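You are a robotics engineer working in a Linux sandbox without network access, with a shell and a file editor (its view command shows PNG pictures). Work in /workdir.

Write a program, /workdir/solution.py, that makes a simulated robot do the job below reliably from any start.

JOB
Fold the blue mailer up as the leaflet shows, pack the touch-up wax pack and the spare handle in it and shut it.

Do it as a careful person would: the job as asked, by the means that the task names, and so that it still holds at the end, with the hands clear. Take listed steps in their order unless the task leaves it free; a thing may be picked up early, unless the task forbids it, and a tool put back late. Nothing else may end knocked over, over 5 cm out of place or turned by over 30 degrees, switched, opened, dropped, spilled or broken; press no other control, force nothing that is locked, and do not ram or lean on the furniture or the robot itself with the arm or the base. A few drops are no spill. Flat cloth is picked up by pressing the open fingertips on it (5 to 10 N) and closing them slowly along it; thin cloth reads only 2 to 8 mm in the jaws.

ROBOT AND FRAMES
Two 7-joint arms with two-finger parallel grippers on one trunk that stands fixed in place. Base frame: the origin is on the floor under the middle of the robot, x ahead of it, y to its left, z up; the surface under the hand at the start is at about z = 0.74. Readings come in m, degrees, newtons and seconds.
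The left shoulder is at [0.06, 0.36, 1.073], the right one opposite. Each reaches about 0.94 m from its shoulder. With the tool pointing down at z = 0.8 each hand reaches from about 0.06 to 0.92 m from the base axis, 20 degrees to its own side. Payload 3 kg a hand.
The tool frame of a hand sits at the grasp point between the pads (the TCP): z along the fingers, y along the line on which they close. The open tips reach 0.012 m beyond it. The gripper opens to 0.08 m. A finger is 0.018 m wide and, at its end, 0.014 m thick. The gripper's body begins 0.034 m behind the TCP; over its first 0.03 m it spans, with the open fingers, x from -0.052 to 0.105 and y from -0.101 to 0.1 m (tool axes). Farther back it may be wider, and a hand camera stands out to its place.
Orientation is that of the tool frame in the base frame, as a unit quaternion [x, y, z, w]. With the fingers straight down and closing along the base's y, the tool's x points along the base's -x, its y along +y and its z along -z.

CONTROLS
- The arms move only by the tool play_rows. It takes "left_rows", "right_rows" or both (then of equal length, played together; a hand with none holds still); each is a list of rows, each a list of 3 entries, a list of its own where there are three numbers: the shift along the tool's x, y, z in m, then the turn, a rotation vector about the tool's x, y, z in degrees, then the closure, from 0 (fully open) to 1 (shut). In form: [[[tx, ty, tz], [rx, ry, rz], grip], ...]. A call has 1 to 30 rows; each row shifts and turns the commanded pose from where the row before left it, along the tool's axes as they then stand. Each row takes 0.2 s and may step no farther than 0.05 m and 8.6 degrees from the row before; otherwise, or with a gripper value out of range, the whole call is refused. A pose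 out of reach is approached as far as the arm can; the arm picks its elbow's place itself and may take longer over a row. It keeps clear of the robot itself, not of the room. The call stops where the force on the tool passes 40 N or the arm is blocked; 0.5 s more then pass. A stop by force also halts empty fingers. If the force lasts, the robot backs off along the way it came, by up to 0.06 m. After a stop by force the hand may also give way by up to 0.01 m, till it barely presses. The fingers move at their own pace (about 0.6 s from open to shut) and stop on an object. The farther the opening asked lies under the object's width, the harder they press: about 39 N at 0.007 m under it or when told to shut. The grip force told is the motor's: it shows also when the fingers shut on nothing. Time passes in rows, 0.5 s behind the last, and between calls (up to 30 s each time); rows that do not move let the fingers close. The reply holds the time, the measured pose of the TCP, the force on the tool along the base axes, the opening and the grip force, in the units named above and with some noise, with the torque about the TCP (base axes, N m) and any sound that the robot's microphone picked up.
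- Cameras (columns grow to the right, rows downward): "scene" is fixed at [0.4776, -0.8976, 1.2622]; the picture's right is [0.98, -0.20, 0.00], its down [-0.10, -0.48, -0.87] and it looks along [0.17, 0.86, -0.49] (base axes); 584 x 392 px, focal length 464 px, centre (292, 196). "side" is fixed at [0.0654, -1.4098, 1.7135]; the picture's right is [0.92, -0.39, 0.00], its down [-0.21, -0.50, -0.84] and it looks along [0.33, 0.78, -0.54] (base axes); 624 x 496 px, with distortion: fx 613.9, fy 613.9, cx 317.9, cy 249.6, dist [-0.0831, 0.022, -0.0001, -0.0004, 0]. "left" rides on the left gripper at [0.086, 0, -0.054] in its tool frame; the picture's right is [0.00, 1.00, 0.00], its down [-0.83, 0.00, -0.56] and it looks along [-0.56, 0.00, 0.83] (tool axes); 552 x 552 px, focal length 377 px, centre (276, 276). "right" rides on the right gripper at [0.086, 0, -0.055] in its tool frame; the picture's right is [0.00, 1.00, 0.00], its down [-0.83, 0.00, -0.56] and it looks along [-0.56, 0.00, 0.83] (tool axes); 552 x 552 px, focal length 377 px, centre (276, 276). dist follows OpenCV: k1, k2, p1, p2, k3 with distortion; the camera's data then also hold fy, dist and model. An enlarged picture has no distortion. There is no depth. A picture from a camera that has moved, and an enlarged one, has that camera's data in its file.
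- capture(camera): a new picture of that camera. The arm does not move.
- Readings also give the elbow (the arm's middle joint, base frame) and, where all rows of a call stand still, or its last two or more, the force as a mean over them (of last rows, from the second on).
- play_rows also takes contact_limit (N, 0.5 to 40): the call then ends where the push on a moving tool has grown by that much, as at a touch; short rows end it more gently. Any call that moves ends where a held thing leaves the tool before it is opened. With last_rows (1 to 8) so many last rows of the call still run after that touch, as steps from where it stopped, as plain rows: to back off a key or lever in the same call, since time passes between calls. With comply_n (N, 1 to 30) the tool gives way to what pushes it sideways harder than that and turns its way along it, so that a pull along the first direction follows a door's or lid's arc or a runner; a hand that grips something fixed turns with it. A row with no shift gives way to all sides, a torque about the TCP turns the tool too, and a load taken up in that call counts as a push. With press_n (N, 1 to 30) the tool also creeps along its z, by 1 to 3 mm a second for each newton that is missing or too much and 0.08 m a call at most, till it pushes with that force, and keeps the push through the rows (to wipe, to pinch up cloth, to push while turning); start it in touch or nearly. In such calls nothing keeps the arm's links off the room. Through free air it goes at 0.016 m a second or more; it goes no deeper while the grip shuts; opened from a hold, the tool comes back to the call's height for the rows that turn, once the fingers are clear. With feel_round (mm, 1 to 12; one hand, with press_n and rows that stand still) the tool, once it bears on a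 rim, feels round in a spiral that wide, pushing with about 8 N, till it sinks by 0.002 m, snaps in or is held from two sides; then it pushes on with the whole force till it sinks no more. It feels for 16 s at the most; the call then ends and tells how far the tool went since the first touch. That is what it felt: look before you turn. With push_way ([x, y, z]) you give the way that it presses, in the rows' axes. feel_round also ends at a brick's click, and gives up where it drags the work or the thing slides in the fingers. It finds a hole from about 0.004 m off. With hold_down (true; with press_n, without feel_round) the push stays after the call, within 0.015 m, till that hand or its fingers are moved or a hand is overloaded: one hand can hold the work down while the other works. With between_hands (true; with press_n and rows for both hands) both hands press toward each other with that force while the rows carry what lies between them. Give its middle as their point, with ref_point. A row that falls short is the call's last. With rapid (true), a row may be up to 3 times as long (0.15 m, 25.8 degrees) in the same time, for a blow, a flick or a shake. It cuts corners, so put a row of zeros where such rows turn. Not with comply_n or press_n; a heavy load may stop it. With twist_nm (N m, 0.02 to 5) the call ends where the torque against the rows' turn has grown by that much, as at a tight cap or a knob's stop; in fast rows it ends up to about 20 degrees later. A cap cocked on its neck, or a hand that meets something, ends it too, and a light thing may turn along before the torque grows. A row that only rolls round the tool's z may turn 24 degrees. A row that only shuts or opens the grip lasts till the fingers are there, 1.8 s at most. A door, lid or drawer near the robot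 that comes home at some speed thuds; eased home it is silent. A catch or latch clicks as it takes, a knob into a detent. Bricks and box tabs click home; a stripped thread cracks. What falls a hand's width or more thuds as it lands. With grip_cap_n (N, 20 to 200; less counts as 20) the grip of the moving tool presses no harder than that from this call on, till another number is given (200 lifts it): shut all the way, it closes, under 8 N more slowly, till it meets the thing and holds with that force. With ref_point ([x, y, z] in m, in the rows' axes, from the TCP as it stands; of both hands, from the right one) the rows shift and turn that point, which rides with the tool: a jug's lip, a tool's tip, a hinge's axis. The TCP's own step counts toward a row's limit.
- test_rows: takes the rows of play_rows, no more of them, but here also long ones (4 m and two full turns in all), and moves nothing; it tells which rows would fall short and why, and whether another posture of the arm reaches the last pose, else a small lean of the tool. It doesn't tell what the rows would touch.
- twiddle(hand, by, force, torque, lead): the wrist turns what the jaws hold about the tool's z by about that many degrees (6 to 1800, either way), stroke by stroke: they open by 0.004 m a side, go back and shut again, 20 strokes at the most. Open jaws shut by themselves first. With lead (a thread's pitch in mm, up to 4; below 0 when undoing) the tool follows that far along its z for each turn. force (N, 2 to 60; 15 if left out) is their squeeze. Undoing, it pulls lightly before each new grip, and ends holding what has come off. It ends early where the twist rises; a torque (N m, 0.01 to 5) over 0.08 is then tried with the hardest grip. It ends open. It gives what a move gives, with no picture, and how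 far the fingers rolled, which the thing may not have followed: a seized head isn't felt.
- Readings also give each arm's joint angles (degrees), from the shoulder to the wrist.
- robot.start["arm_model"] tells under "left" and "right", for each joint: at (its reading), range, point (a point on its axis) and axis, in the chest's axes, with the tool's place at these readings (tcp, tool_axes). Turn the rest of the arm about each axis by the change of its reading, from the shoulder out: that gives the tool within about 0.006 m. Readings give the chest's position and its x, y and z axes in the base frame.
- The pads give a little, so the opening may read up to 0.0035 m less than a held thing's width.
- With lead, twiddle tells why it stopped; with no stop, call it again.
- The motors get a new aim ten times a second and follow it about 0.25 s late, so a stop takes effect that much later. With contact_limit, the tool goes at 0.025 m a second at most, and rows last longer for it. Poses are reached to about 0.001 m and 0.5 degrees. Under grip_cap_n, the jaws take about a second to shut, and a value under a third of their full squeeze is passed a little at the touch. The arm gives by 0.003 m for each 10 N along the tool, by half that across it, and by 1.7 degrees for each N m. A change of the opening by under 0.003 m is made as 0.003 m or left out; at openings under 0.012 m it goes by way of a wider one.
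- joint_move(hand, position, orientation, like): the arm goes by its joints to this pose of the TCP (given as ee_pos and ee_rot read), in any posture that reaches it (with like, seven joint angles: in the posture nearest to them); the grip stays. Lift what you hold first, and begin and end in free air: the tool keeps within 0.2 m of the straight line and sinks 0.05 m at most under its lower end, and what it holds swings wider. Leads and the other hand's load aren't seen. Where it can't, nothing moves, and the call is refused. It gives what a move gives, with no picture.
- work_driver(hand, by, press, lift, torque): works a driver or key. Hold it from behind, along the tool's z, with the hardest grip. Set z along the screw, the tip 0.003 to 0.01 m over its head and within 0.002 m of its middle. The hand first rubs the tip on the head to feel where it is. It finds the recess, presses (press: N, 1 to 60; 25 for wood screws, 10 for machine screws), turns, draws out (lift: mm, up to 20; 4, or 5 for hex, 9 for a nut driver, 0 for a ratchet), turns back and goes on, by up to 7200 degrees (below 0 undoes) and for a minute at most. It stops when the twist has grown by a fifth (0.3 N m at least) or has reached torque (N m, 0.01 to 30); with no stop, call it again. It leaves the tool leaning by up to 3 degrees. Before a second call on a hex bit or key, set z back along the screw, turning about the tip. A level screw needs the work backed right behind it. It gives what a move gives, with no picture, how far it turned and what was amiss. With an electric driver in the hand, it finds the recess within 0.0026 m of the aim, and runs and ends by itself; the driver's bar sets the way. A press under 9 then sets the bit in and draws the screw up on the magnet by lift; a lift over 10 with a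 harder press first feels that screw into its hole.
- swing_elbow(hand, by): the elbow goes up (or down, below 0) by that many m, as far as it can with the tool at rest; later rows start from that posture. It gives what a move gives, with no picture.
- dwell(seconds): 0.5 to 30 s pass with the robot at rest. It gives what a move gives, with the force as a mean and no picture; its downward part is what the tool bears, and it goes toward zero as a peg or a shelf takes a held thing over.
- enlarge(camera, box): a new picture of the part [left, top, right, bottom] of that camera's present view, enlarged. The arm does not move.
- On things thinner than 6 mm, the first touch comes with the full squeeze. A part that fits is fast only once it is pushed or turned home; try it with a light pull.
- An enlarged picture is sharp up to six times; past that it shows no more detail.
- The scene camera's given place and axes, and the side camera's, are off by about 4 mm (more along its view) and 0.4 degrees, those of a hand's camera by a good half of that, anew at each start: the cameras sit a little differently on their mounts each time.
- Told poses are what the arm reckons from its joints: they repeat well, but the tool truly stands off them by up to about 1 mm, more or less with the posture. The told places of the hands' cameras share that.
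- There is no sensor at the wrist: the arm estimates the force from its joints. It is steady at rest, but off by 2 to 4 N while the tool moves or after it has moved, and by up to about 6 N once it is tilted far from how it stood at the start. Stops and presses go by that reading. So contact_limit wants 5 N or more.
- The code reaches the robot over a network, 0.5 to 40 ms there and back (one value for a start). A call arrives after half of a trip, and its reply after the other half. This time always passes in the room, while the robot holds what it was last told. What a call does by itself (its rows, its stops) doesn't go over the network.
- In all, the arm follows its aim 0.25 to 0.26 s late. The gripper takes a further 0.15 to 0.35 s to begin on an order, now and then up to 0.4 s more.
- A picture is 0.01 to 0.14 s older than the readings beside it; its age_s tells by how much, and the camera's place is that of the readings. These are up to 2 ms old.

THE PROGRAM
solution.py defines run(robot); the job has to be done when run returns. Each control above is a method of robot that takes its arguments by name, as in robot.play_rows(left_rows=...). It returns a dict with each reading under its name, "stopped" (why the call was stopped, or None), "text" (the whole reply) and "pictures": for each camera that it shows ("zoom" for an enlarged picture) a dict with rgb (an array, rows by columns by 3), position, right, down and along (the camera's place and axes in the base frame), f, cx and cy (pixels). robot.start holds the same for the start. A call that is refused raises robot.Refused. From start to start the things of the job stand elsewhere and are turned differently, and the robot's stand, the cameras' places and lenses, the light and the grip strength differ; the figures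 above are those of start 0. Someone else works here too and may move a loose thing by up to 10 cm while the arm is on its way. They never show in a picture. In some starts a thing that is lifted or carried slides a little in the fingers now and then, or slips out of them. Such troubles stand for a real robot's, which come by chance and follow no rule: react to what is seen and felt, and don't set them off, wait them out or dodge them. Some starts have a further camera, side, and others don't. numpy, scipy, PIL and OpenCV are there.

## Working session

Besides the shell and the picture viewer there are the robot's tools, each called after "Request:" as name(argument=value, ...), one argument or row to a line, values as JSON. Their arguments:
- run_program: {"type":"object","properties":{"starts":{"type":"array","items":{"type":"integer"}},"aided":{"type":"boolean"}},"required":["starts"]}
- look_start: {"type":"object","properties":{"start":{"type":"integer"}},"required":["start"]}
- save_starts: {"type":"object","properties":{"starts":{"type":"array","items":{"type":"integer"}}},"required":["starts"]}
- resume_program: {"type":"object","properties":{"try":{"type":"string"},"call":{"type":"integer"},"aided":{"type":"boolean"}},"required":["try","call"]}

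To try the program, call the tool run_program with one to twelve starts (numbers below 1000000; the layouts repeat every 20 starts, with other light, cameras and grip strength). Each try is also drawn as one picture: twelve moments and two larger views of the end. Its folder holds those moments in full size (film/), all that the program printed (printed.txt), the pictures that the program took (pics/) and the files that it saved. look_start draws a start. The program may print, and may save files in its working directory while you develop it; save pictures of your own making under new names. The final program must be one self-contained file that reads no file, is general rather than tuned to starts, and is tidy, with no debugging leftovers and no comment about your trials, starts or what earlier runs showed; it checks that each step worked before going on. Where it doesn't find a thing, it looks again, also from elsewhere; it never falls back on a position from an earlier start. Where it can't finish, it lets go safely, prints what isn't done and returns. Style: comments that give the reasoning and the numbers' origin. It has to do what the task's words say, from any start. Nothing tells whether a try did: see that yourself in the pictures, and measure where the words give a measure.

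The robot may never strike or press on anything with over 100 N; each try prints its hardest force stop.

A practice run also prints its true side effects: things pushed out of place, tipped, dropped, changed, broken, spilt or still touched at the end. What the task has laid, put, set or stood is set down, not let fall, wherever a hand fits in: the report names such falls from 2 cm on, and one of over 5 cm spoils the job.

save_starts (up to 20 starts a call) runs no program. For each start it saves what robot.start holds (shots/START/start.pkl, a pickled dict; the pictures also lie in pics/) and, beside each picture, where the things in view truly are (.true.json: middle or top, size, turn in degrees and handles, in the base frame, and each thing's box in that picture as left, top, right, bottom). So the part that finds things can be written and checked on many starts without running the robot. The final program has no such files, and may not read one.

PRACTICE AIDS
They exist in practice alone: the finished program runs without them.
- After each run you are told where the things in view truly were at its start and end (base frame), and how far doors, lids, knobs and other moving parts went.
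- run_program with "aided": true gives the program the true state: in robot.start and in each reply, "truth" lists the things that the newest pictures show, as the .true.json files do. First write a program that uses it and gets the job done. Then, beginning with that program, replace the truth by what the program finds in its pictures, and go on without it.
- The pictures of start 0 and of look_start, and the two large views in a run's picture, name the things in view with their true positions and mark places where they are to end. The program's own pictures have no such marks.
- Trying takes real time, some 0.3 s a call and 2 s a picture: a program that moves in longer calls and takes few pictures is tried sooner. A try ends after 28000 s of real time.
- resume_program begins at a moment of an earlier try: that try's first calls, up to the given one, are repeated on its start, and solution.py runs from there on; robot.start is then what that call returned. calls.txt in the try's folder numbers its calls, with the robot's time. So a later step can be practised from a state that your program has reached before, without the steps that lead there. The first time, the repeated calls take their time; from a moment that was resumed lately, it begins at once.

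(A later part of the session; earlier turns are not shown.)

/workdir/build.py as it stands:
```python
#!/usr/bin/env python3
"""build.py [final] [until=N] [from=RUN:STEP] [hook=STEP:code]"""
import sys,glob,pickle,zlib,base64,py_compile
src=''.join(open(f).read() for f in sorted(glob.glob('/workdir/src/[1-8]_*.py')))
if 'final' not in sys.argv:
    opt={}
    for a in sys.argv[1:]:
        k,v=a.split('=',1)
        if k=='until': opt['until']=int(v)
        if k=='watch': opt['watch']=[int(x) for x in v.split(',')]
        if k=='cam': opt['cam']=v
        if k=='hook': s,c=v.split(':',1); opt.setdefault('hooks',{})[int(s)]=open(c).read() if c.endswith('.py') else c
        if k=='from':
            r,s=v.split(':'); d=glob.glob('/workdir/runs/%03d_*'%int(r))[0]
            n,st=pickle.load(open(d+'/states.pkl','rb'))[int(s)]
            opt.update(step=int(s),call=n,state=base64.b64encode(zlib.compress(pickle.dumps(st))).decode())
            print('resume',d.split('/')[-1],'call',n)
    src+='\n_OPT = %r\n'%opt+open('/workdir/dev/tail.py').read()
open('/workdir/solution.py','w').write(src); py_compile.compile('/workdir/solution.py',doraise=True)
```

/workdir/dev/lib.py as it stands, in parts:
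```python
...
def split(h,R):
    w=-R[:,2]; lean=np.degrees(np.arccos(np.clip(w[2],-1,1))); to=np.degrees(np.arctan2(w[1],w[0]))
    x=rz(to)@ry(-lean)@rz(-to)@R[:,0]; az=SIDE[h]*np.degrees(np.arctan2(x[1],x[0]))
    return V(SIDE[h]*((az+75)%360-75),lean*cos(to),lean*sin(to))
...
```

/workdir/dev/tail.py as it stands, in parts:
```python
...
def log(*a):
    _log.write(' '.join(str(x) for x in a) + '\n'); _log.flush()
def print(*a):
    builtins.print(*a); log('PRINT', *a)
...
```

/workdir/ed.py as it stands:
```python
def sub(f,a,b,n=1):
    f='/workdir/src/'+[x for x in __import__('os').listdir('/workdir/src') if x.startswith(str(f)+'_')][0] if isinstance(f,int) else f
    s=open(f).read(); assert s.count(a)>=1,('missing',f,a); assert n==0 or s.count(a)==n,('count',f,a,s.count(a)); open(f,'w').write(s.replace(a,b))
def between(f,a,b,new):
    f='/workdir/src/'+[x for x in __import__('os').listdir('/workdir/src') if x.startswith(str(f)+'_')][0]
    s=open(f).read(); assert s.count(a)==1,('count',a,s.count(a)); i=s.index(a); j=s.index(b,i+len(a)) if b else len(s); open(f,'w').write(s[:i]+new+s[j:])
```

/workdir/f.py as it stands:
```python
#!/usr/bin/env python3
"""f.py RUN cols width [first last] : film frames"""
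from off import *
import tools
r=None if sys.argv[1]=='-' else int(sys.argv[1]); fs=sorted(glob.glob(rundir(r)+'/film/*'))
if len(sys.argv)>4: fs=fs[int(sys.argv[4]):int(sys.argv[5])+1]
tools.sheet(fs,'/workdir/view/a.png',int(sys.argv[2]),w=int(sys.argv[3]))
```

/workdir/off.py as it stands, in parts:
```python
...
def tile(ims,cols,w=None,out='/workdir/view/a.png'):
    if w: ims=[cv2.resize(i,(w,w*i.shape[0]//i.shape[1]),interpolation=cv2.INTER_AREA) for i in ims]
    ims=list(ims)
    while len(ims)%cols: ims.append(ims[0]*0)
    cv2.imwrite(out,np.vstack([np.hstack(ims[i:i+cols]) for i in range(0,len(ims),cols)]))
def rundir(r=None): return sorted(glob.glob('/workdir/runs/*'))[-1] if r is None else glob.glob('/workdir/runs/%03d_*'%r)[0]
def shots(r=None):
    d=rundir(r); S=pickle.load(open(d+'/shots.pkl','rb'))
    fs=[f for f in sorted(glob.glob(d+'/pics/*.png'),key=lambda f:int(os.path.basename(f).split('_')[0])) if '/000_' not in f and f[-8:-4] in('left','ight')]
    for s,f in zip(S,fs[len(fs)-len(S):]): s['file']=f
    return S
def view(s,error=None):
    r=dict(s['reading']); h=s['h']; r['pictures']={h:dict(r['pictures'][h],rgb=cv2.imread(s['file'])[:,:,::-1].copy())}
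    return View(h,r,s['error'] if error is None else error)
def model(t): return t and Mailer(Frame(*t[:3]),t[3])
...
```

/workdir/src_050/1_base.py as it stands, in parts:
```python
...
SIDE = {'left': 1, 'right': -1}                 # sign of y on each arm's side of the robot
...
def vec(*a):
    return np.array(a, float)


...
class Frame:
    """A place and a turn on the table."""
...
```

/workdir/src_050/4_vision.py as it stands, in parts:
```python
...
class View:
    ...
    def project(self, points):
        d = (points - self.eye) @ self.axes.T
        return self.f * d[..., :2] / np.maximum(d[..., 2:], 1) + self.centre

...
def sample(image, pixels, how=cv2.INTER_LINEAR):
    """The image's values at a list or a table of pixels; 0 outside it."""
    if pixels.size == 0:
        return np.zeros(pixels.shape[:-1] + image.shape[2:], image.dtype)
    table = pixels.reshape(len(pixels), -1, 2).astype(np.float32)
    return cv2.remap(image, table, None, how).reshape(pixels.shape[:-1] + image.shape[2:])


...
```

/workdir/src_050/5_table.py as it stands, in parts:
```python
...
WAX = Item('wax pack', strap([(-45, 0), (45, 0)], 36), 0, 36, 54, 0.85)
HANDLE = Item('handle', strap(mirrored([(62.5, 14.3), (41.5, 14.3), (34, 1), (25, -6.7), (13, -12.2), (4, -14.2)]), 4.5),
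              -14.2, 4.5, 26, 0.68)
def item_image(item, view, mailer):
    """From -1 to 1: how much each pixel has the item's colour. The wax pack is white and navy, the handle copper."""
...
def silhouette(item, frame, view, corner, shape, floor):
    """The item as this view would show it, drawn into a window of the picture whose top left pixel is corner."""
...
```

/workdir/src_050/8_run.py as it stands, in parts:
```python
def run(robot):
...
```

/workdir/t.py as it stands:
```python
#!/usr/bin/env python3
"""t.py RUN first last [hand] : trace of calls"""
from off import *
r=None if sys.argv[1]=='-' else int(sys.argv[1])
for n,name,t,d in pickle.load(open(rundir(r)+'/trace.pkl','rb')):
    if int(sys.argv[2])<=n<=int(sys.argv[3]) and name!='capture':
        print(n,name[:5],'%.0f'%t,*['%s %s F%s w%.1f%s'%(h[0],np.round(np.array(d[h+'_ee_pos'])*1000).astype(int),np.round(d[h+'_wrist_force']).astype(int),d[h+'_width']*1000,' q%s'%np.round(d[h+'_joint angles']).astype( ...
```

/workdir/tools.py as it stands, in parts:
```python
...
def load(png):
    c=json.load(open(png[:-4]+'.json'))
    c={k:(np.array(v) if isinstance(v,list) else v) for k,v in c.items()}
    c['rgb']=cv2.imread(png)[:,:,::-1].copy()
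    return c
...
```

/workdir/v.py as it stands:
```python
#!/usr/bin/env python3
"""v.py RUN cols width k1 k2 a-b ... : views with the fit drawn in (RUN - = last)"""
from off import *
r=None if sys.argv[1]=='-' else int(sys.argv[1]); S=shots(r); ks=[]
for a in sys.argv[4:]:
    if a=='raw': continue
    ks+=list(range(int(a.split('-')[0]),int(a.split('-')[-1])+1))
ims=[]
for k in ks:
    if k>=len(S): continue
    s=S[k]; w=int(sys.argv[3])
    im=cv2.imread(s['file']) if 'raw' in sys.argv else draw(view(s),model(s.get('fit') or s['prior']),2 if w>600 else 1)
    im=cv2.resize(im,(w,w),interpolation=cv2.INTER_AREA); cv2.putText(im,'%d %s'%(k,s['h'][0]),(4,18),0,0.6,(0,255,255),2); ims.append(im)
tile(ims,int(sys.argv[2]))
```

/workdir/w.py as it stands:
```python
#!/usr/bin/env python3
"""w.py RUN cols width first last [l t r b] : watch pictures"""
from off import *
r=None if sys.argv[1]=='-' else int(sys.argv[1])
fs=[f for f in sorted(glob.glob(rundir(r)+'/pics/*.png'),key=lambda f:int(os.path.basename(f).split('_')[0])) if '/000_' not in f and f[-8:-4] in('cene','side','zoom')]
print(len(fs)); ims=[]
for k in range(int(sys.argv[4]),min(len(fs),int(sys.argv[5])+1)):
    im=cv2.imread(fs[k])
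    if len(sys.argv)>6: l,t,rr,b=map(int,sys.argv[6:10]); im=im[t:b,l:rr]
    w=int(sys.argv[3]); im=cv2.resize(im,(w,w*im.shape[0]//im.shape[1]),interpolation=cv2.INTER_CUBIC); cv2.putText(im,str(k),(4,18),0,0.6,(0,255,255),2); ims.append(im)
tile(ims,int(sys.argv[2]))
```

```bash
cd /workdir; ls -d runs/051*; cat > L <<'E'
#!/bin/bash
# L [run[_start]] [lines]: log of a run
if [ -z "$1" ] || [ "$1" = - ]; then d=$(ls -d /workdir/runs/* | tail -1); else r=${1%%_*}; s='*'; [[ $1 == *_* ]] && s=start${1##*_}; d=$(ls -d /workdir/runs/$(printf %03d $r)_$s | head -1); fi
echo $d; cut -c1-330 $d/log.txt | tail -${2:-90}
E
./L 51_0; ./L 51_8; ./L 51_2; cat v.py t.py f.py w.py | grep -n "rundir\|shots(" 
```

```text
runs/051_start0
runs/051_start2
runs/051_start8
/workdir/runs/051_start0
== 0 finding the blank  #0 t=0 peak=0
  v0,1,2,3,4,5 wax pack (624.1 -420.7 109.6) 0.88 ([0.622, -0.421, 0.749], 110.0)
  v0,1,2,3,4,5 handle (597.7 211.4 175.3) 0.82 ([0.597, 0.211, 0.749], 175.0)
  edge 439.18133086631894 {'left': array([-1.2,  1.1, -0.3, -4.5,  4.4,  0.4]), 'right': array([ 0.8,  1.8, -0.6,  1.3, -1.9,  6.6])} (578.1 -51.7 -141.5) err[0.4 0.3 -0.0]
== 1 setting the wax pack aside  #24 t=29 peak=3
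  v6 wax pack (621.1 -419.8 110.2) 0.99 ([0.622, -0.421, 0.749], 110.0)
  v7 wax pack (621.0 -419.9 110.3) 0.99 ([0.622, -0.421, 0.749], 110.0)
PRINT setting the wax pack aside: the jaws missed the wax pack
  v8,9,10,11 wax pack (682.8 -409.5 107.7) 0.95 ([0.682, -0.409, 0.749], 107.0)
  v12 wax pack (680.2 -408.7 107.3) 0.99 ([0.682, -0.409, 0.749], 107.0)
== 2 setting the handle aside  #65 t=90 peak=5
  v13 handle (599.0 211.6 175.4) 0.89 ([0.597, 0.211, 0.749], 175.0)
== 3 folding the front wall  #77 t=111 peak=3
  v14,15 0.95 0s (578.1 -51.9 -141.5) err[0.5 0.6 0.0]
  v18,19 0.95 0s (478.1 52.6 180.0) err[0.7 0.4 -0.0]
  v22,23 0.95 0s (473.2 60.0 177.2) err[0.3 0.1 0.0]
  v24 0.96 0s (473.6 59.5 177.2) err[0.2 0.7 -0.0]
  v25,26 0.92 1s (474.1 58.7 177.4) err[0.2 0.3 -0.1] F76
== 4 starting the back wall  #155 t=234 peak=16
  v27,28 0.92 0s (474.1 58.7 177.4) err[0.2 0.3 -0.1] F76
  v29 0.96 0s (474.0 58.9 177.4) err[0.6 0.1 -0.1] F75
  v30 0.94 0s (474.8 58.6 177.4) err[0.9 0.4 -0.1] F76 L6 B18
== 5 folding the back wall  #178 t=276 peak=19
  v31,32 0.94 0s (475.2 58.0 177.3) err[0.2 -1.8 -0.2] tip18 F75 L5 B18
  v34,35 0.95 0s (641.8 98.9 170.0) err[0.5 -1.8 -0.1] tip18 F74 L6 B18
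  v36 0.94 0s (641.9 99.9 170.0) err[0.1 0.1 -0.2] F76 L6 B17
  v37 0.94 0s (646.3 109.9 172.5) err[-0.0 -1.2 -0.0] F76 L8 B85 be+-11 be--10
== 6 turning the box to the robot  #230 t=371 peak=29
  v38,39 0.83 0s (644.8 107.1 172.3) err[0.5 0.6 0.1] F75 L6 B87 be+-11 be--10
  #250 left hand out of reach, approached as far as the arm can: row 3 (row 3: the arm would meet the other arm; short by 0.039 m and 0.0 degrees) [0.509, 0.035, 0.965] [116.2, 34.3, -79.1, 127.6, 24.6, 42.9, -65.5] [0.599, -0.075, 1.058] [9.4, 6.8, 16.5, 115.3, 12.5, 48.8, -56.9]
PRINT turning the box to the robot: the left hand fell short of its aim
  #251 left hand out of reach, approached as far as the arm can: row 1 (row 1: the arm would meet the other arm; short by 0.008 m and 0.0 degrees) [0.509, 0.035, 0.965] [116.1, 34.3, -79.0, 127.5, 24.6, 42.9, -65.4] [0.599, -0.075, 1.058] [9.4, 6.8, 16.5, 115.3, 12.5, 48.8, -56.9]
  #252 left hand out of reach, approached as far as the arm can: row 1 (row 1: the arm would meet the other arm; short by 0.008 m and 0.0 degrees) [0.509, 0.035, 0.965] [116.1, 34.3, -79.0, 127.5, 24.6, 42.9, -65.4] [0.599, -0.075, 1.058] [9.4, 6.8, 16.5, 115.3, 12.5, 48.8, -56.9]
  #253 left hand out of reach, approached as far as the arm can: row 1 (row 1: the arm would meet the other arm; short by 0.02 m and 0.0 degrees) [0.509, 0.035, 0.965] [116.1, 34.3, -79.0, 127.5, 24.6, 42.9, -65.4] [0.599, -0.075, 1.058] [9.4, 6.8, 16.5, 115.3, 12.5, 48.8, -56.9]
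PRINT Not done: turning the box to the robot, folding the left front ear, folding the left back ear, folding the right front ear, folding the right back ear, raising the right side wall, rolling the right side wall in, raising the left side wall, rolling the left side wall in, folding the left wing, folding the right wing, foldi
END #253 t=404 peak=4 cpu=9
/workdir/runs/051_start8
== 0 finding the blank  #0 t=0 peak=0
  v0,1,2,3,4,5 wax pack (680.7 -313.6 66.6) 0.87 ([0.68, -0.315, 0.749], 66.0)
  v0,1,2,3,4,5 handle (835.6 312.2 -74.8) 0.77 ([0.838, 0.312, 0.749], -75.0)
  edge 537.2750486215731 {'left': array([-0.7,  1.4, -2.2,  3.4,  1.3,  1.7]), 'right': array([-1.1,  2.6,  1.2,  1.1,  1.1,  9.8])} (677.8 167.5 135.9) err[1.4 0.6 -0.1]
== 1 setting the wax pack aside  #25 t=33 peak=3
  v6 wax pack (681.6 -308.6 66.5) 0.94 ([0.68, -0.315, 0.749], 66.0)
  v7 wax pack (681.4 -309.0 66.4) 0.94 ([0.68, -0.315, 0.749], 66.0)
  STOP #38 stopped in row 9 (right hand): the held thing left the tool; the commanded pose is now the [0.1 1.9 1.7] [-0.7  0.2  0.1]
PRINT setting the wax pack aside: stopped in row 9 (right hand): the held thing left the tool; the commanded pose is now the measured one
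  v8,9,10,11 wax pack (693.4 -352.7 41.2) 0.94 ([0.692, -0.354, 0.749], 41.0)
  v12 wax pack (696.3 -349.6 40.8) 0.94 ([0.692, -0.354, 0.749], 41.0)
  v13 wax pack (695.6 -349.8 41.0) 0.95 ([0.692, -0.354, 0.749], 41.0)
== 2 setting the handle aside  #71 t=94 peak=3
  v14 handle (837.4 312.5 -75.2) 0.77 ([0.838, 0.312, 0.749], -75.0)
  STOP #79 stopped in row 1 (left hand): the held thing left the tool; the commanded pose is now the  [0.6 1.5 1.7] [-0.4 -0.6 -0.2]
== 3 folding the front wall  #85 t=114 peak=3
  v15,16 0.96 0s (677.9 168.0 135.9) err[1.7 0.3 -0.2]
  v19,20 0.08 0s (579.7 63.6 175.6) err[21.0 44.3 13.3]
  v19,20 0.96 0s (612.1 99.6 162.0) err[1.1 0.1 -0.2]
  v23,24 0.95 0s (571.9 61.4 177.4) err[0.9 -0.4 -0.1]
  v25 0.95 0s (571.9 61.3 177.3) err[0.9 -0.2 -0.2]
  STOP #153 stopped in row 11 (right hand): the force on the tool passed its limit at 40 N (the readin [1.5 2.4 0. ] [-1.6 -2.   6.4]
PRINT folding the front wall: stopped in row 11 (right hand): the force on the tool passed its limit at 40 N (the readings are from after the stop); the commanded pose is now the measured one
  v26,27 0.74 0s (573.9 61.4 180.0) err[0.9 -0.5 -0.4]
  v28 0.66 0s (574.1 61.5 179.8) err[0.7 -0.5 -0.2]
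  v29,30 0.92 1s (574.7 60.3 -179.8) err[0.8 -0.3 -0.3] F74
== 4 starting the back wall  #194 t=288 peak=22
  v31,32 0.92 0s (574.7 60.2 -179.8) err[0.9 -0.3 -0.3] F74
  v33 0.96 0s (575.1 60.2 -179.8) err[0.9 -1.0 0.0] F75
PRINT starting the back wall: the card does not overhang enough
  v34,35 0.91 0s (575.0 60.4 -179.8) err[0.8 -0.5 -0.2] F75
  v36 0.96 0s (575.3 60.4 -179.8) err[0.7 -0.6 0.0] F75
PRINT starting the back wall: the card does not overhang enough
  v37,38 0.92 0s (575.0 60.3 -179.8) err[1.0 -0.5 -0.1] F74
  v39 0.95 0s (575.4 60.4 -179.7) err[0.6 -0.6 0.0] F75
PRINT starting the back wall: the card does not overhang enough
PRINT Not done: starting the back wall, folding the back wall, turning the box to the robot, folding the left front ear, folding the left back ear, folding the right front ear, folding the right back ear, raising the right side wall, rolling the right side wall in, raising the left side wall, rolling the left side wall in, foldi
END #246 t=342 peak=22 cpu=8
/workdir/runs/051_start2
== 0 finding the blank  #0 t=0 peak=0
  edge None {'left': array([-0.9, -0.1, -0.2,  0.9, -3.9, -4.5]), 'right': array([ 0.8,  2. ,  6.6,  0.6, -0.3, -1.1])} (614.4 23.1 -56.0) err[0.5 0.1 0.1]
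PRINT finding the blank: the table's edge is not in view
  edge None {'left': array([-0.9,  0.5, -0.4,  0.1, -4. , -4.8]), 'right': array([ 0.3,  2.6,  6.4, -0.6, -0.7, -1.6])} (614.7 23.0 -56.0) err[0.7 0.3 0.1]
PRINT finding the blank: the table's edge is not in view
  edge None {'left': array([-0.8,  0.2, -0.1,  0.2, -3.7, -5.2]), 'right': array([ 0.4,  2.3,  6.4, -0.1, -0.6, -1.4])} (614.5 23.0 -56.0) err[0.7 0.1 0.1]
PRINT finding the blank: the table's edge is not in view
PRINT Not done: finding the blank, setting the wax pack aside, setting the handle aside, folding the front wall, starting the back wall, folding the back wall, turning the box to the robot, folding the left front ear, folding the left back ear, folding the right front ear, folding the right back ear, raising the right side wall,
END #71 t=101 peak=4 cpu=7
4:r=None if sys.argv[1]=='-' else int(sys.argv[1]); S=shots(r); ks=[]
19:for n,name,t,d in pickle.load(open(rundir(r)+'/trace.pkl','rb')):
26:r=None if sys.argv[1]=='-' else int(sys.argv[1]); fs=sorted(glob.glob(rundir(r)+'/film/*'))
33:fs=[f for f in sorted(glob.glob(rundir(r)+'/pics/*.png'),key=lambda f:int(os.path.basename(f).split('_')[0])) if '/000_' not in f and f[-8:-4] in('cene','side','zoom')]
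```

```bash
cd /workdir && python3 - <<'E'
from ed import sub
sub('/workdir/off.py',"""def rundir(r=None): return sorted(glob.glob('/workdir/runs/*'))[-1] if r is None else glob.glob('/workdir/runs/%03d_*'%r)[0]""",
"""def rundir(r=None):
    if r is None or r=='-': return sorted(glob.glob('/workdir/runs/*'))[-1]
    a=str(r).split('_'); return sorted(glob.glob('/workdir/runs/%03d_%s'%(int(a[0]),'start'+a[1] if len(a)>1 else '*')))[0]""")
sub('/workdir/build.py',"""d=glob.glob('/workdir/runs/%03d_*'%int(r))[0]""","""a=r.split('_'); d=glob.glob('/workdir/runs/%03d_%s'%(int(a[0]),'start'+a[1] if len(a)>1 else '*'))[0]""")
E
sed -i "s/r=None if sys.argv\[1\]=='-' else int(sys.argv\[1\])/r=sys.argv[1]/" v.py t.py f.py w.py; cat v.py t.py; ./v.py 51_2 3 400 0 1 2 3 4 5
```

```text
#!/usr/bin/env python3
"""v.py RUN cols width k1 k2 a-b ... : views with the fit drawn in (RUN - = last)"""
from off import *
r=sys.argv[1]; S=shots(r); ks=[]
for a in sys.argv[4:]:
    if a=='raw': continue
    ks+=list(range(int(a.split('-')[0]),int(a.split('-')[-1])+1))
ims=[]
for k in ks:
    if k>=len(S): continue
    s=S[k]; w=int(sys.argv[3])
    im=cv2.imread(s['file']) if 'raw' in sys.argv else draw(view(s),model(s.get('fit') or s['prior']),2 if w>600 else 1)
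    im=cv2.resize(im,(w,w),interpolation=cv2.INTER_AREA); cv2.putText(im,'%d %s'%(k,s['h'][0]),(4,18),0,0.6,(0,255,255),2); ims.append(im)
tile(ims,int(sys.argv[2]))
#!/usr/bin/env python3
"""t.py RUN first last [hand] : trace of calls"""
from off import *
r=sys.argv[1]
for n,name,t,d in pickle.load(open(rundir(r)+'/trace.pkl','rb')):
    if int(sys.argv[2])<=n<=int(sys.argv[3]) and name!='capture':
        print(n,name[:5],'%.0f'%t,*['%s %s F%s w%.1f%s'%(h[0],np.round(np.array(d[h+'_ee_pos'])*1000).astype(int),np.round(d[h+'_wrist_force']).astype(int),d[h+'_width']*1000,' q%s'%np.round(d[h+'_joint angles']).astype(int) if 'q' in sys.argv else '') for h in SIDE if h in sys.argv or not set(SIDE)&set(sys.argv)])
```

View /workdir/view/a.png

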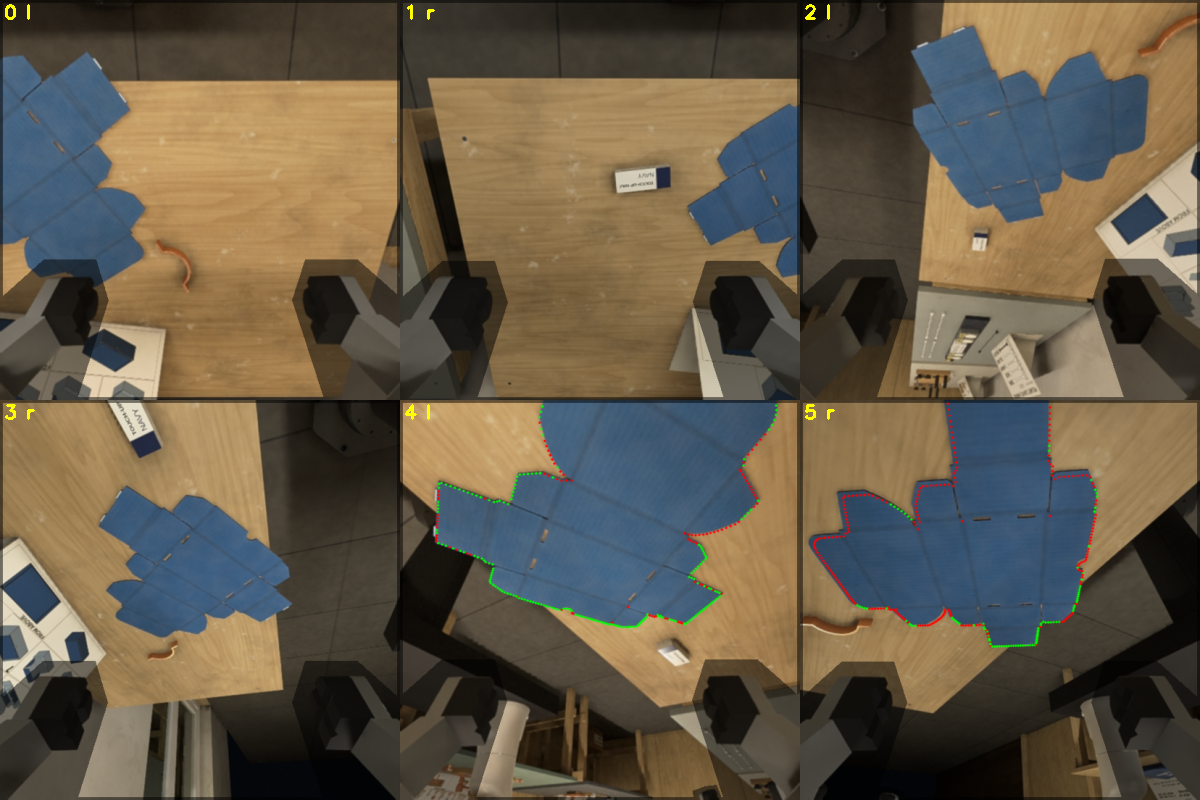

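```bash
cd /workdir && cat > x/w1.py <<'E'
from off import *
E_={0:440,8:540,2:490,19:490}
for r in ('51_0','51_8','51_2','41'):
    try: S=shots(r)
    except Exception as e: print(r,e); continue
    st=int(rundir(r).split('start')[-1]); e=E_[st]
    for s in S[:2]:
        v=view(s); sg=SIDE[s['h']]
        out=[]
        for xs in ((e-40,e-8),(e+8,e+60)):
            P=np.array([(x,sg*y,740) for x in np.linspace(*xs,8) for y in np.linspace(300,440,20)])
            c=sample(v.rgb,v.project(P)); c=c[c[:,2]<c[:,0]*1.2]; m=np.median(c,0); out.append('%s %.3f'%(m,(m[0]-m[2])/(m[0]+m[2]+12)))
        print(r,s['h'],*out)
E
./r x/w1.py; cat > x/w2.py <<'E'
from off import *
S=shots('51_8'); ims=[]
for k in (6,12,14):
    s=S[k]; v=view(s); it=HANDLE if k==14 else WAX; m=model(s['prior'])
    img=item_image(it,v,m); im=cv2.imread(s['file'])
    t=s['truth']['spare handle' if k==14 else 'touch-up wax pack']; F=Frame(t['centre'][0]*1000,t['centre'][1]*1000,t['yaw'])
    sil=silhouette(it,F,v,vec(0,0),img.shape,0)
    c,_=cv2.findContours((sil>0.5).astype(np.uint8),0,1); cv2.drawContours(im,c,-1,(0,255,0),1)
    ims+=[im,cv2.cvtColor(((img+1)*127).astype(np.uint8),cv2.COLOR_GRAY2BGR)]
tile(ims[::2]+ims[1::2],3,420)
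E
./r x/w2.py
```

```text
51_0 left [46.1 39.7 32.3] 0.153 [165.7 136.1  97.8] 0.247
51_0 right [59.5 52.1 46.1] 0.114 [177.8 141.5 102.7] 0.257
51_8 left [68.4 66.4 61.6] 0.048 [192.1 167.2 125.5] 0.202
51_8 right [50.8 48.3 45.1] 0.053 [157.7 133.4 101.2] 0.209
51_2 left [78.  67.4 53. ] 0.175 [193.9 155.3 100.6] 0.305
51_2 right [65.4 59.7 49.7] 0.124 [168.4 138.1  93.8] 0.272
41 list index out of range
```

View /workdir/view/a.png

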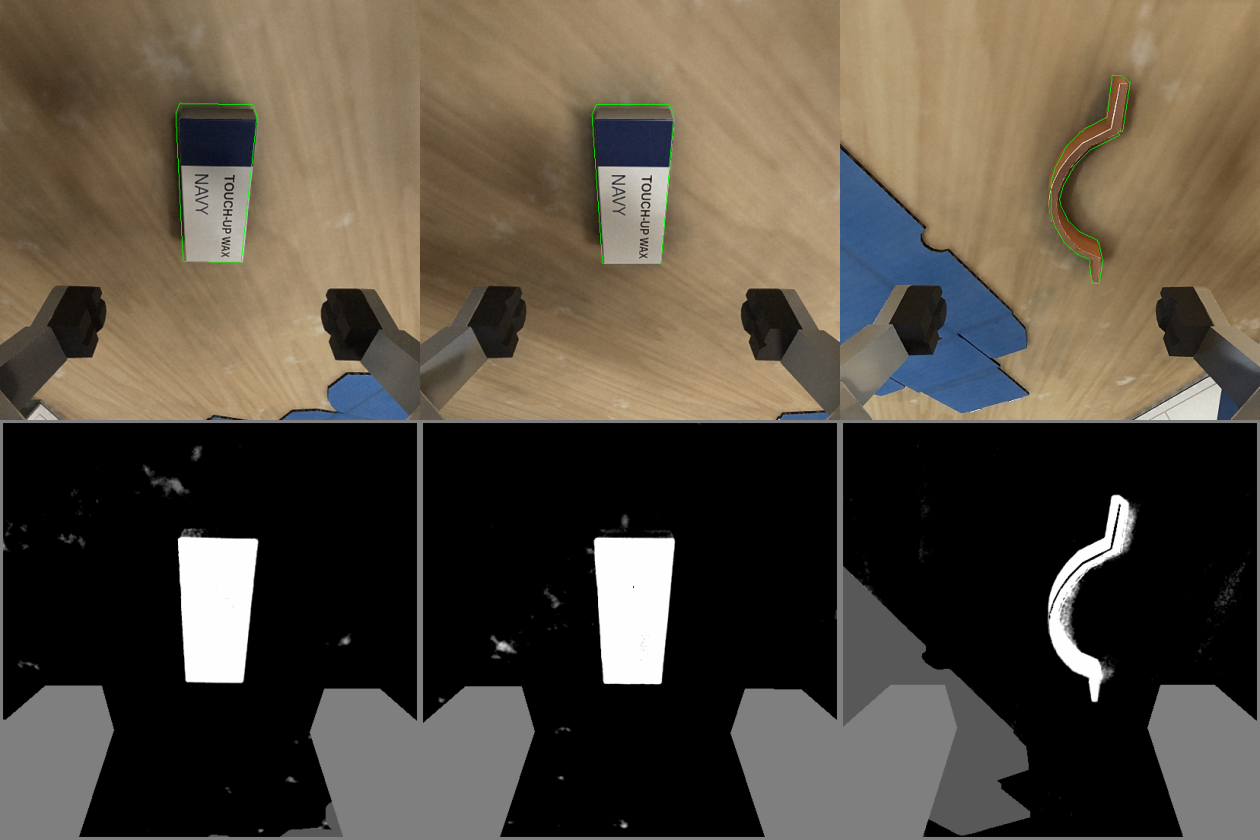

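```bash
cd /workdir && ./t.py 51_8 140 160 right q; ./t.py 51_0 150 252 left q | awk '{print}' | cut -c1-110 | awk 'NR%2==0'; python3 - <<'E'
import pickle
s=pickle.load(open('/workdir/shots/0/start.pkl','rb'))
for j in s['arm_model']['left']['joints'] if 'joints' in s['arm_model']['left'] else s['arm_model']['left']: print(j)
E
```

```text
140 play_ 187 r [613  63 784] F[-2  0  3] w79.9 q[ 15  48  24 101  56  20  69]
141 play_ 188 r [612  64 782] F[0 0 2] w79.9 q[ 15  48  24 101  56  20  69]
142 play_ 190 r [612  64 759] F[-1  1  4] w79.9 q[15 52 24 99 57 18 67]
143 play_ 190 r [612  64 758] F[-2  0  9] w79.9 q[15 52 24 99 57 18 67]
144 play_ 191 r [612  64 758] F[-3 -1 14] w79.9 q[15 52 24 99 57 18 66]
145 play_ 192 r [612  64 758] F[-4 -1 16] w79.9 q[15 52 24 99 57 18 66]
146 play_ 192 r [612  64 758] F[-3  1 17] w79.9 q[14 52 24 99 57 18 66]
147 play_ 193 r [612  64 758] F[-4  0 21] w79.9 q[14 52 24 99 57 18 66]
148 dwell 194 r [612  64 758] F[-4  0 22] w79.9 q[14 52 24 99 57 18 66]
150 play_ 201 r [612  64 758] F[-4  0 22] w79.9 q[14 52 24 99 57 18 66]
151 play_ 202 r [612  64 758] F[-4  0 22] w79.9 q[14 52 24 99 57 18 66]
152 play_ 205 r [612  64 758] F[-4  1 21] w79.9 q[14 52 24 99 57 18 66]
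153 play_ 207 r [613  63 760] F[-2 -2  6] w79.9 q[14 52 24 99 57 19 67]
154 play_ 210 r [613  63 758] F[-1  1  2] w79.9 q[14 52 24 99 57 19 66]
155 play_ 211 r [612  63 758] F[-1  1  3] w79.9 q[14 52 24 99 57 19 66]
156 play_ 214 r [610  18 812] F[0 1 0] w79.9 q[ 10  42  24 108  58  22  66]
157 play_ 215 r [ 610   17 1013] F[0 0 1] w79.9 q[ 11  18  20 112  48  38  87]
158 play_ 216 r [ 610   19 1005] F[-1 -1  3] w79.9 q[ 11  19  20 112  48  37  86]
159 play_ 222 r [ 610   19 1005] F[-1  0  2] w79.9 q[ 11  19  20 112  48  37  86]
160 play_ 228 r [ 507 -218 1081] F[-1  0  0] w79.9 q[  4 -18   9 138  20  54 -73]
151 joint 232 l [ 410  239 1082] F[0 0 1] w79.7 q[ 12 -37   2 154  17  57 -70]
154 dwell 234 l [ 410  239 1082] F[0 0 1] w79.7 q[ 12 -37   2 154  17  57 -70]
158 dwell 236 l [ 410  239 1082] F[0 0 1] w79.7 q[ 12 -37   2 154  17  57 -70]
161 play_ 241 l [511  70 759] F[2 0 1] w79.7 q[ 20  32  11 130   5  14 -68]
163 play_ 243 l [510  70 756] F[-2  2 11] w79.9 q[ 20  33  11 130   5  14 -68]
165 play_ 245 l [510  70 756] F[-4  3 17] w79.9 q[ 20  33  11 130   5  14 -68]
168 play_ 252 l [511  70 756] F[-4  2 18] w79.9 q[ 20  33  11 130   5  14 -68]
170 play_ 254 l [511  70 756] F[-2  2 17] w79.7 q[ 20  33  11 130   5  14 -68]
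172 play_ 263 l [511  70 756] F[ 0  4 16] w79.7 q[ 20  33  11 130   5  14 -68]
174 play_ 272 l [511  70 756] F[-1  3 18] w79.7 q[ 20  33  11 130   5  14 -68]
176 dwell 273 l [511  70 756] F[-1  3 17] w79.7 q[ 20  33  11 130   5  14 -68]
179 play_ 278 l [ 410  238 1081] F[2 0 3] w79.7 q[ 11 -37   2 154  18  56 -70]
181 dwell 280 l [ 412  238 1082] F[2 0 3] w79.7 q[ 11 -36   2 154  18  57 -71]
185 play_ 286 l [512 101 884] F[ 0 -1  1] w39.8 q[  26   16    4  125    1   49 -154]
187 dwell 288 l [511 100 885] F[ 1 -1  1] w39.8 q[  26   16    4  125    1   49 -154]
190 play_ 291 l [512 103 822] F[0 0 1] w39.8 q[  25   24    4  126    0   41 -154]
192 play_ 294 l [512 103 822] F[0 0 2] w3.4 q[  25   24    4  126    0   41 -154]
194 play_ 298 l [684 140 821] F[1 1 0] w2.9 q[  18   44    2   90   -2   57 -168]
196 play_ 301 l [683 135 925] F[ 1 -1  1] w39.8 q[  19   35    1   89   -2   67 -169]
198 joint 307 l [ 572  280 1082] F[ 1  0 -1] w79.7 q[ 13  -8  -8 128  15  56 -78]
200 dwell 311 l [ 572  280 1082] F[ 1  0 -1] w79.7 q[ 13  -8  -8 128  15  56 -78]
204 play_ 316 l [451 132 812] F[1 0 2] w69.8 q[ 12  16  16 146 -12  19  28]
206 play_ 320 l [452 133 757] F[0 0 0] w69.8 q[ 18  26   9 143 -19  12  34]
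208 play_ 322 l [452 133 755] F[-3  2 11] w69.8 q[ 18  26   8 143 -19  12  34]
210 play_ 323 l [452 133 755] F[-5  3 19] w69.8 q[ 18  26   8 143 -19  12  34]
212 play_ 324 l [452 133 755] F[-8  4 27] w69.8 q[ 18  26   8 143 -19  12  34]
215 play_ 332 l [452 132 755] F[-8  4 28] w69.8 q[ 18  26   8 143 -19  12  34]
217 play_ 334 l [452 132 755] F[-8  4 28] w69.8 q[ 18  26   8 143 -19  12  34]
219 play_ 340 l [452 132 755] F[-7  4 26] w69.8 q[ 18  26   8 143 -19  12  34]
221 play_ 344 l [453 133 755] F[-5  3 26] w69.8 q[ 18  26   8 143 -18  12  35]
223 dwell 354 l [455 133 755] F[ 0  4 24] w69.8 q[ 19  26   8 143 -18  12  35]
225 play_ 366 l [455 132 755] F[ 0  3 25] w69.8 q[ 18  26   8 143 -18  12  35]
227 play_ 367 l [455 132 755] F[ 1  3 24] w69.8 q[ 18  26   8 143 -18  12  35]
230 play_ 371 l [451 133 890] F[1 0 0] w69.8 q[ 10   3  20 147  -2  30  22]
232 joint 375 l [ 600  255 1057] F[1 1 2] w79.7 q[  8  -2   0 124  17  52 -78]
234 dwell 378 l [ 600  255 1057] F[1 1 2] w79.7 q[  8  -2   0 124  17  52 -78]
238 play_ 384 l [689 183 848] F[ 2 -1 -1] w39.8 q[   9   32    6  112   24   26 -193]
240 dwell 385 l [690 184 848] F[ 2  0 -2] w39.8 q[  10   32    6  112   24   26 -192]
243 play_ 388 l [689 168 787] F[2 0 2] w39.8 q[  11   40    6  109   25   21 -194]
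245 play_ 391 l [688 168 787] F[2 1 2] w4.6 q[  11   40    6  109   25   21 -194]
247 play_ 397 l [536  35 788] F[1 0 0] w2.9 q[ 90  49 -48 121  40  26 -72]
249 play_ 400 l [509  35 887] F[ 1 -1  2] w39.8 q[106  39 -65 129  32  34 -68]
251 play_ 402 l [509  35 965] F[1 0 0] w79.7 q[116  34 -79 128  25  43 -65]
at
range
point
axis
slides
tcp
tool_axes
```

```bash
cd /workdir && ./t.py 51_8 30 42 right; ./t.py 51_8 60 70 right;  ./t.py 51_8 72 85 left; ./t.py 50 190 203 right q; grep -n "^3[6-9] \|^7[7-9] " runs/051_start8/calls.txt | cut -c1-300; python3 - <<'E'
import pickle
s=pickle.load(open('/workdir/shots/0/start.pkl','rb'))
print(s['arm_model']['left']['range'])
E
```

```text
30 play_ 40 r [ 681 -308  832] F[0 0 0] w79.9
31 dwell 41 r [ 681 -308  832] F[0 0 0] w79.9
33 play_ 43 r [ 681 -308  787] F[-1  1  0] w54.0
34 play_ 44 r [ 681 -308  762] F[-1  0  1] w54.0
35 play_ 45 r [ 681 -308  762] F[-1  0  1] w40.0
36 play_ 46 r [ 681 -308  762] F[-1  0  1] w37.1
37 play_ 48 r [ 681 -308  762] F[-1  0  1] w34.6
38 play_ 50 r [ 708 -384  788] F[-1  0  0] w22.3
39 play_ 54 r [ 708 -385  788] F[0 1 1] w0.0
40 joint 55 r [ 708 -385  788] F[-1  1  1] w0.0
41 play_ 58 r [ 572 -339 1120] F[0 0 0] w79.9
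42 joint 60 r [ 573 -340 1119] F[0 0 1] w79.9
60 play_ 80 r [ 696 -350  832] F[ 0  0 -1] w79.9
61 dwell 81 r [ 696 -350  832] F[ 0  0 -1] w79.9
63 play_ 83 r [ 696 -350  787] F[0 0 1] w54.0
64 play_ 84 r [ 696 -349  762] F[-1  0  1] w54.0
65 play_ 85 r [ 696 -349  762] F[-1  0  1] w40.0
66 play_ 87 r [ 696 -349  762] F[-1  0  1] w37.1
67 play_ 88 r [ 696 -349  762] F[-1  0  2] w34.6
68 play_ 90 r [ 720 -421  789] F[0 1 0] w34.6
69 play_ 92 r [ 720 -421  764] F[0 0 0] w34.6
70 play_ 93 r [ 720 -421  764] F[0 0 1] w44.6
72 play_ 97 l [822 308 833] F[1 0 1] w79.9
73 play_ 98 l [822 309 832] F[0 1 1] w79.9
74 dwell 99 l [822 309 832] F[0 1 1] w79.9
76 play_ 101 l [822 309 786] F[0 1 0] w25.9
77 play_ 102 l [822 308 761] F[1 2 2] w25.9
78 play_ 104 l [822 308 761] F[1 2 2] w9.7
79 play_ 105 l [822 308 761] F[1 2 2] w5.2
80 play_ 106 l [822 308 762] F[1 2 1] w5.2
81 play_ 107 l [822 308 762] F[0 2 2] w5.2
82 play_ 110 l [786 395 788] F[1 0 1] w5.2
83 play_ 112 l [786 395 763] F[1 1 1] w5.2
84 play_ 113 l [786 395 763] F[1 1 2] w12.2
85 play_ 114 l [786 395 808] F[1 0 0] w12.2
191 play_ 328 r [ 738 -178  824] F[0 1 0] w39.8 q[  -6   44   22  100    0   28 -178]
192 play_ 330 r [ 737 -167  786] F[2 0 0] w39.8 q[  -4   49   21   98   -1   25 -177]
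193 play_ 332 r [ 736 -168  786] F[1 0 0] w7.8 q[  -4   49   21   98   -1   25 -177]
194 play_ 333 r [ 736 -168  786] F[2 0 1] w3.7 q[  -4   49   21   98   -1   25 -177]
195 play_ 334 r [ 736 -168  786] F[1 0 1] w2.9 q[  -5   49   21   98   -1   25 -177]
196 play_ 339 r [571 -36 786] F[0 0 3] w2.9 q[ 76  45 -39 118  22  23 -62]
197 play_ 340 r [571 -36 786] F[1 0 0] w39.8 q[ 76  45 -39 118  22  23 -62]
198 play_ 342 r [544 -36 885] F[ 2  0 -2] w39.8 q[ 90  32 -53 125  14  31 -58]
199 play_ 344 r [544 -35 885] F[ 1  1 -1] w39.8 q[ 90  32 -53 125  14  31 -58]
200 play_ 346 r [ 614 -165 1057] F[0 1 1] w79.9 q[ 80   9 -66 118  26  54 -75]
201 joint 349 r [ 614 -165 1057] F[1 1 1] w79.9 q[ -1   4  18 118  15  51 -67]
202 dwell 350 r [ 614 -165 1057] F[1 1 0] w79.9 q[ -1   4  18 118  15  51 -67]
36:36 46.5 s play_rows
37:37 48.0 s play_rows
38:38 50.0 s play_rows
39:39 54.3 s play_rows
77:77 102.2 s play_rows
78:78 103.5 s play_rows
79:79 105.2 s play_rows
[[-164.0, 164.0], [-99.0, 99.0], [-164.0, 164.0], [6.0, 174.0], [-164.0, 164.0], [-33.0, 179.0], [-209.0, 119.0]]
```

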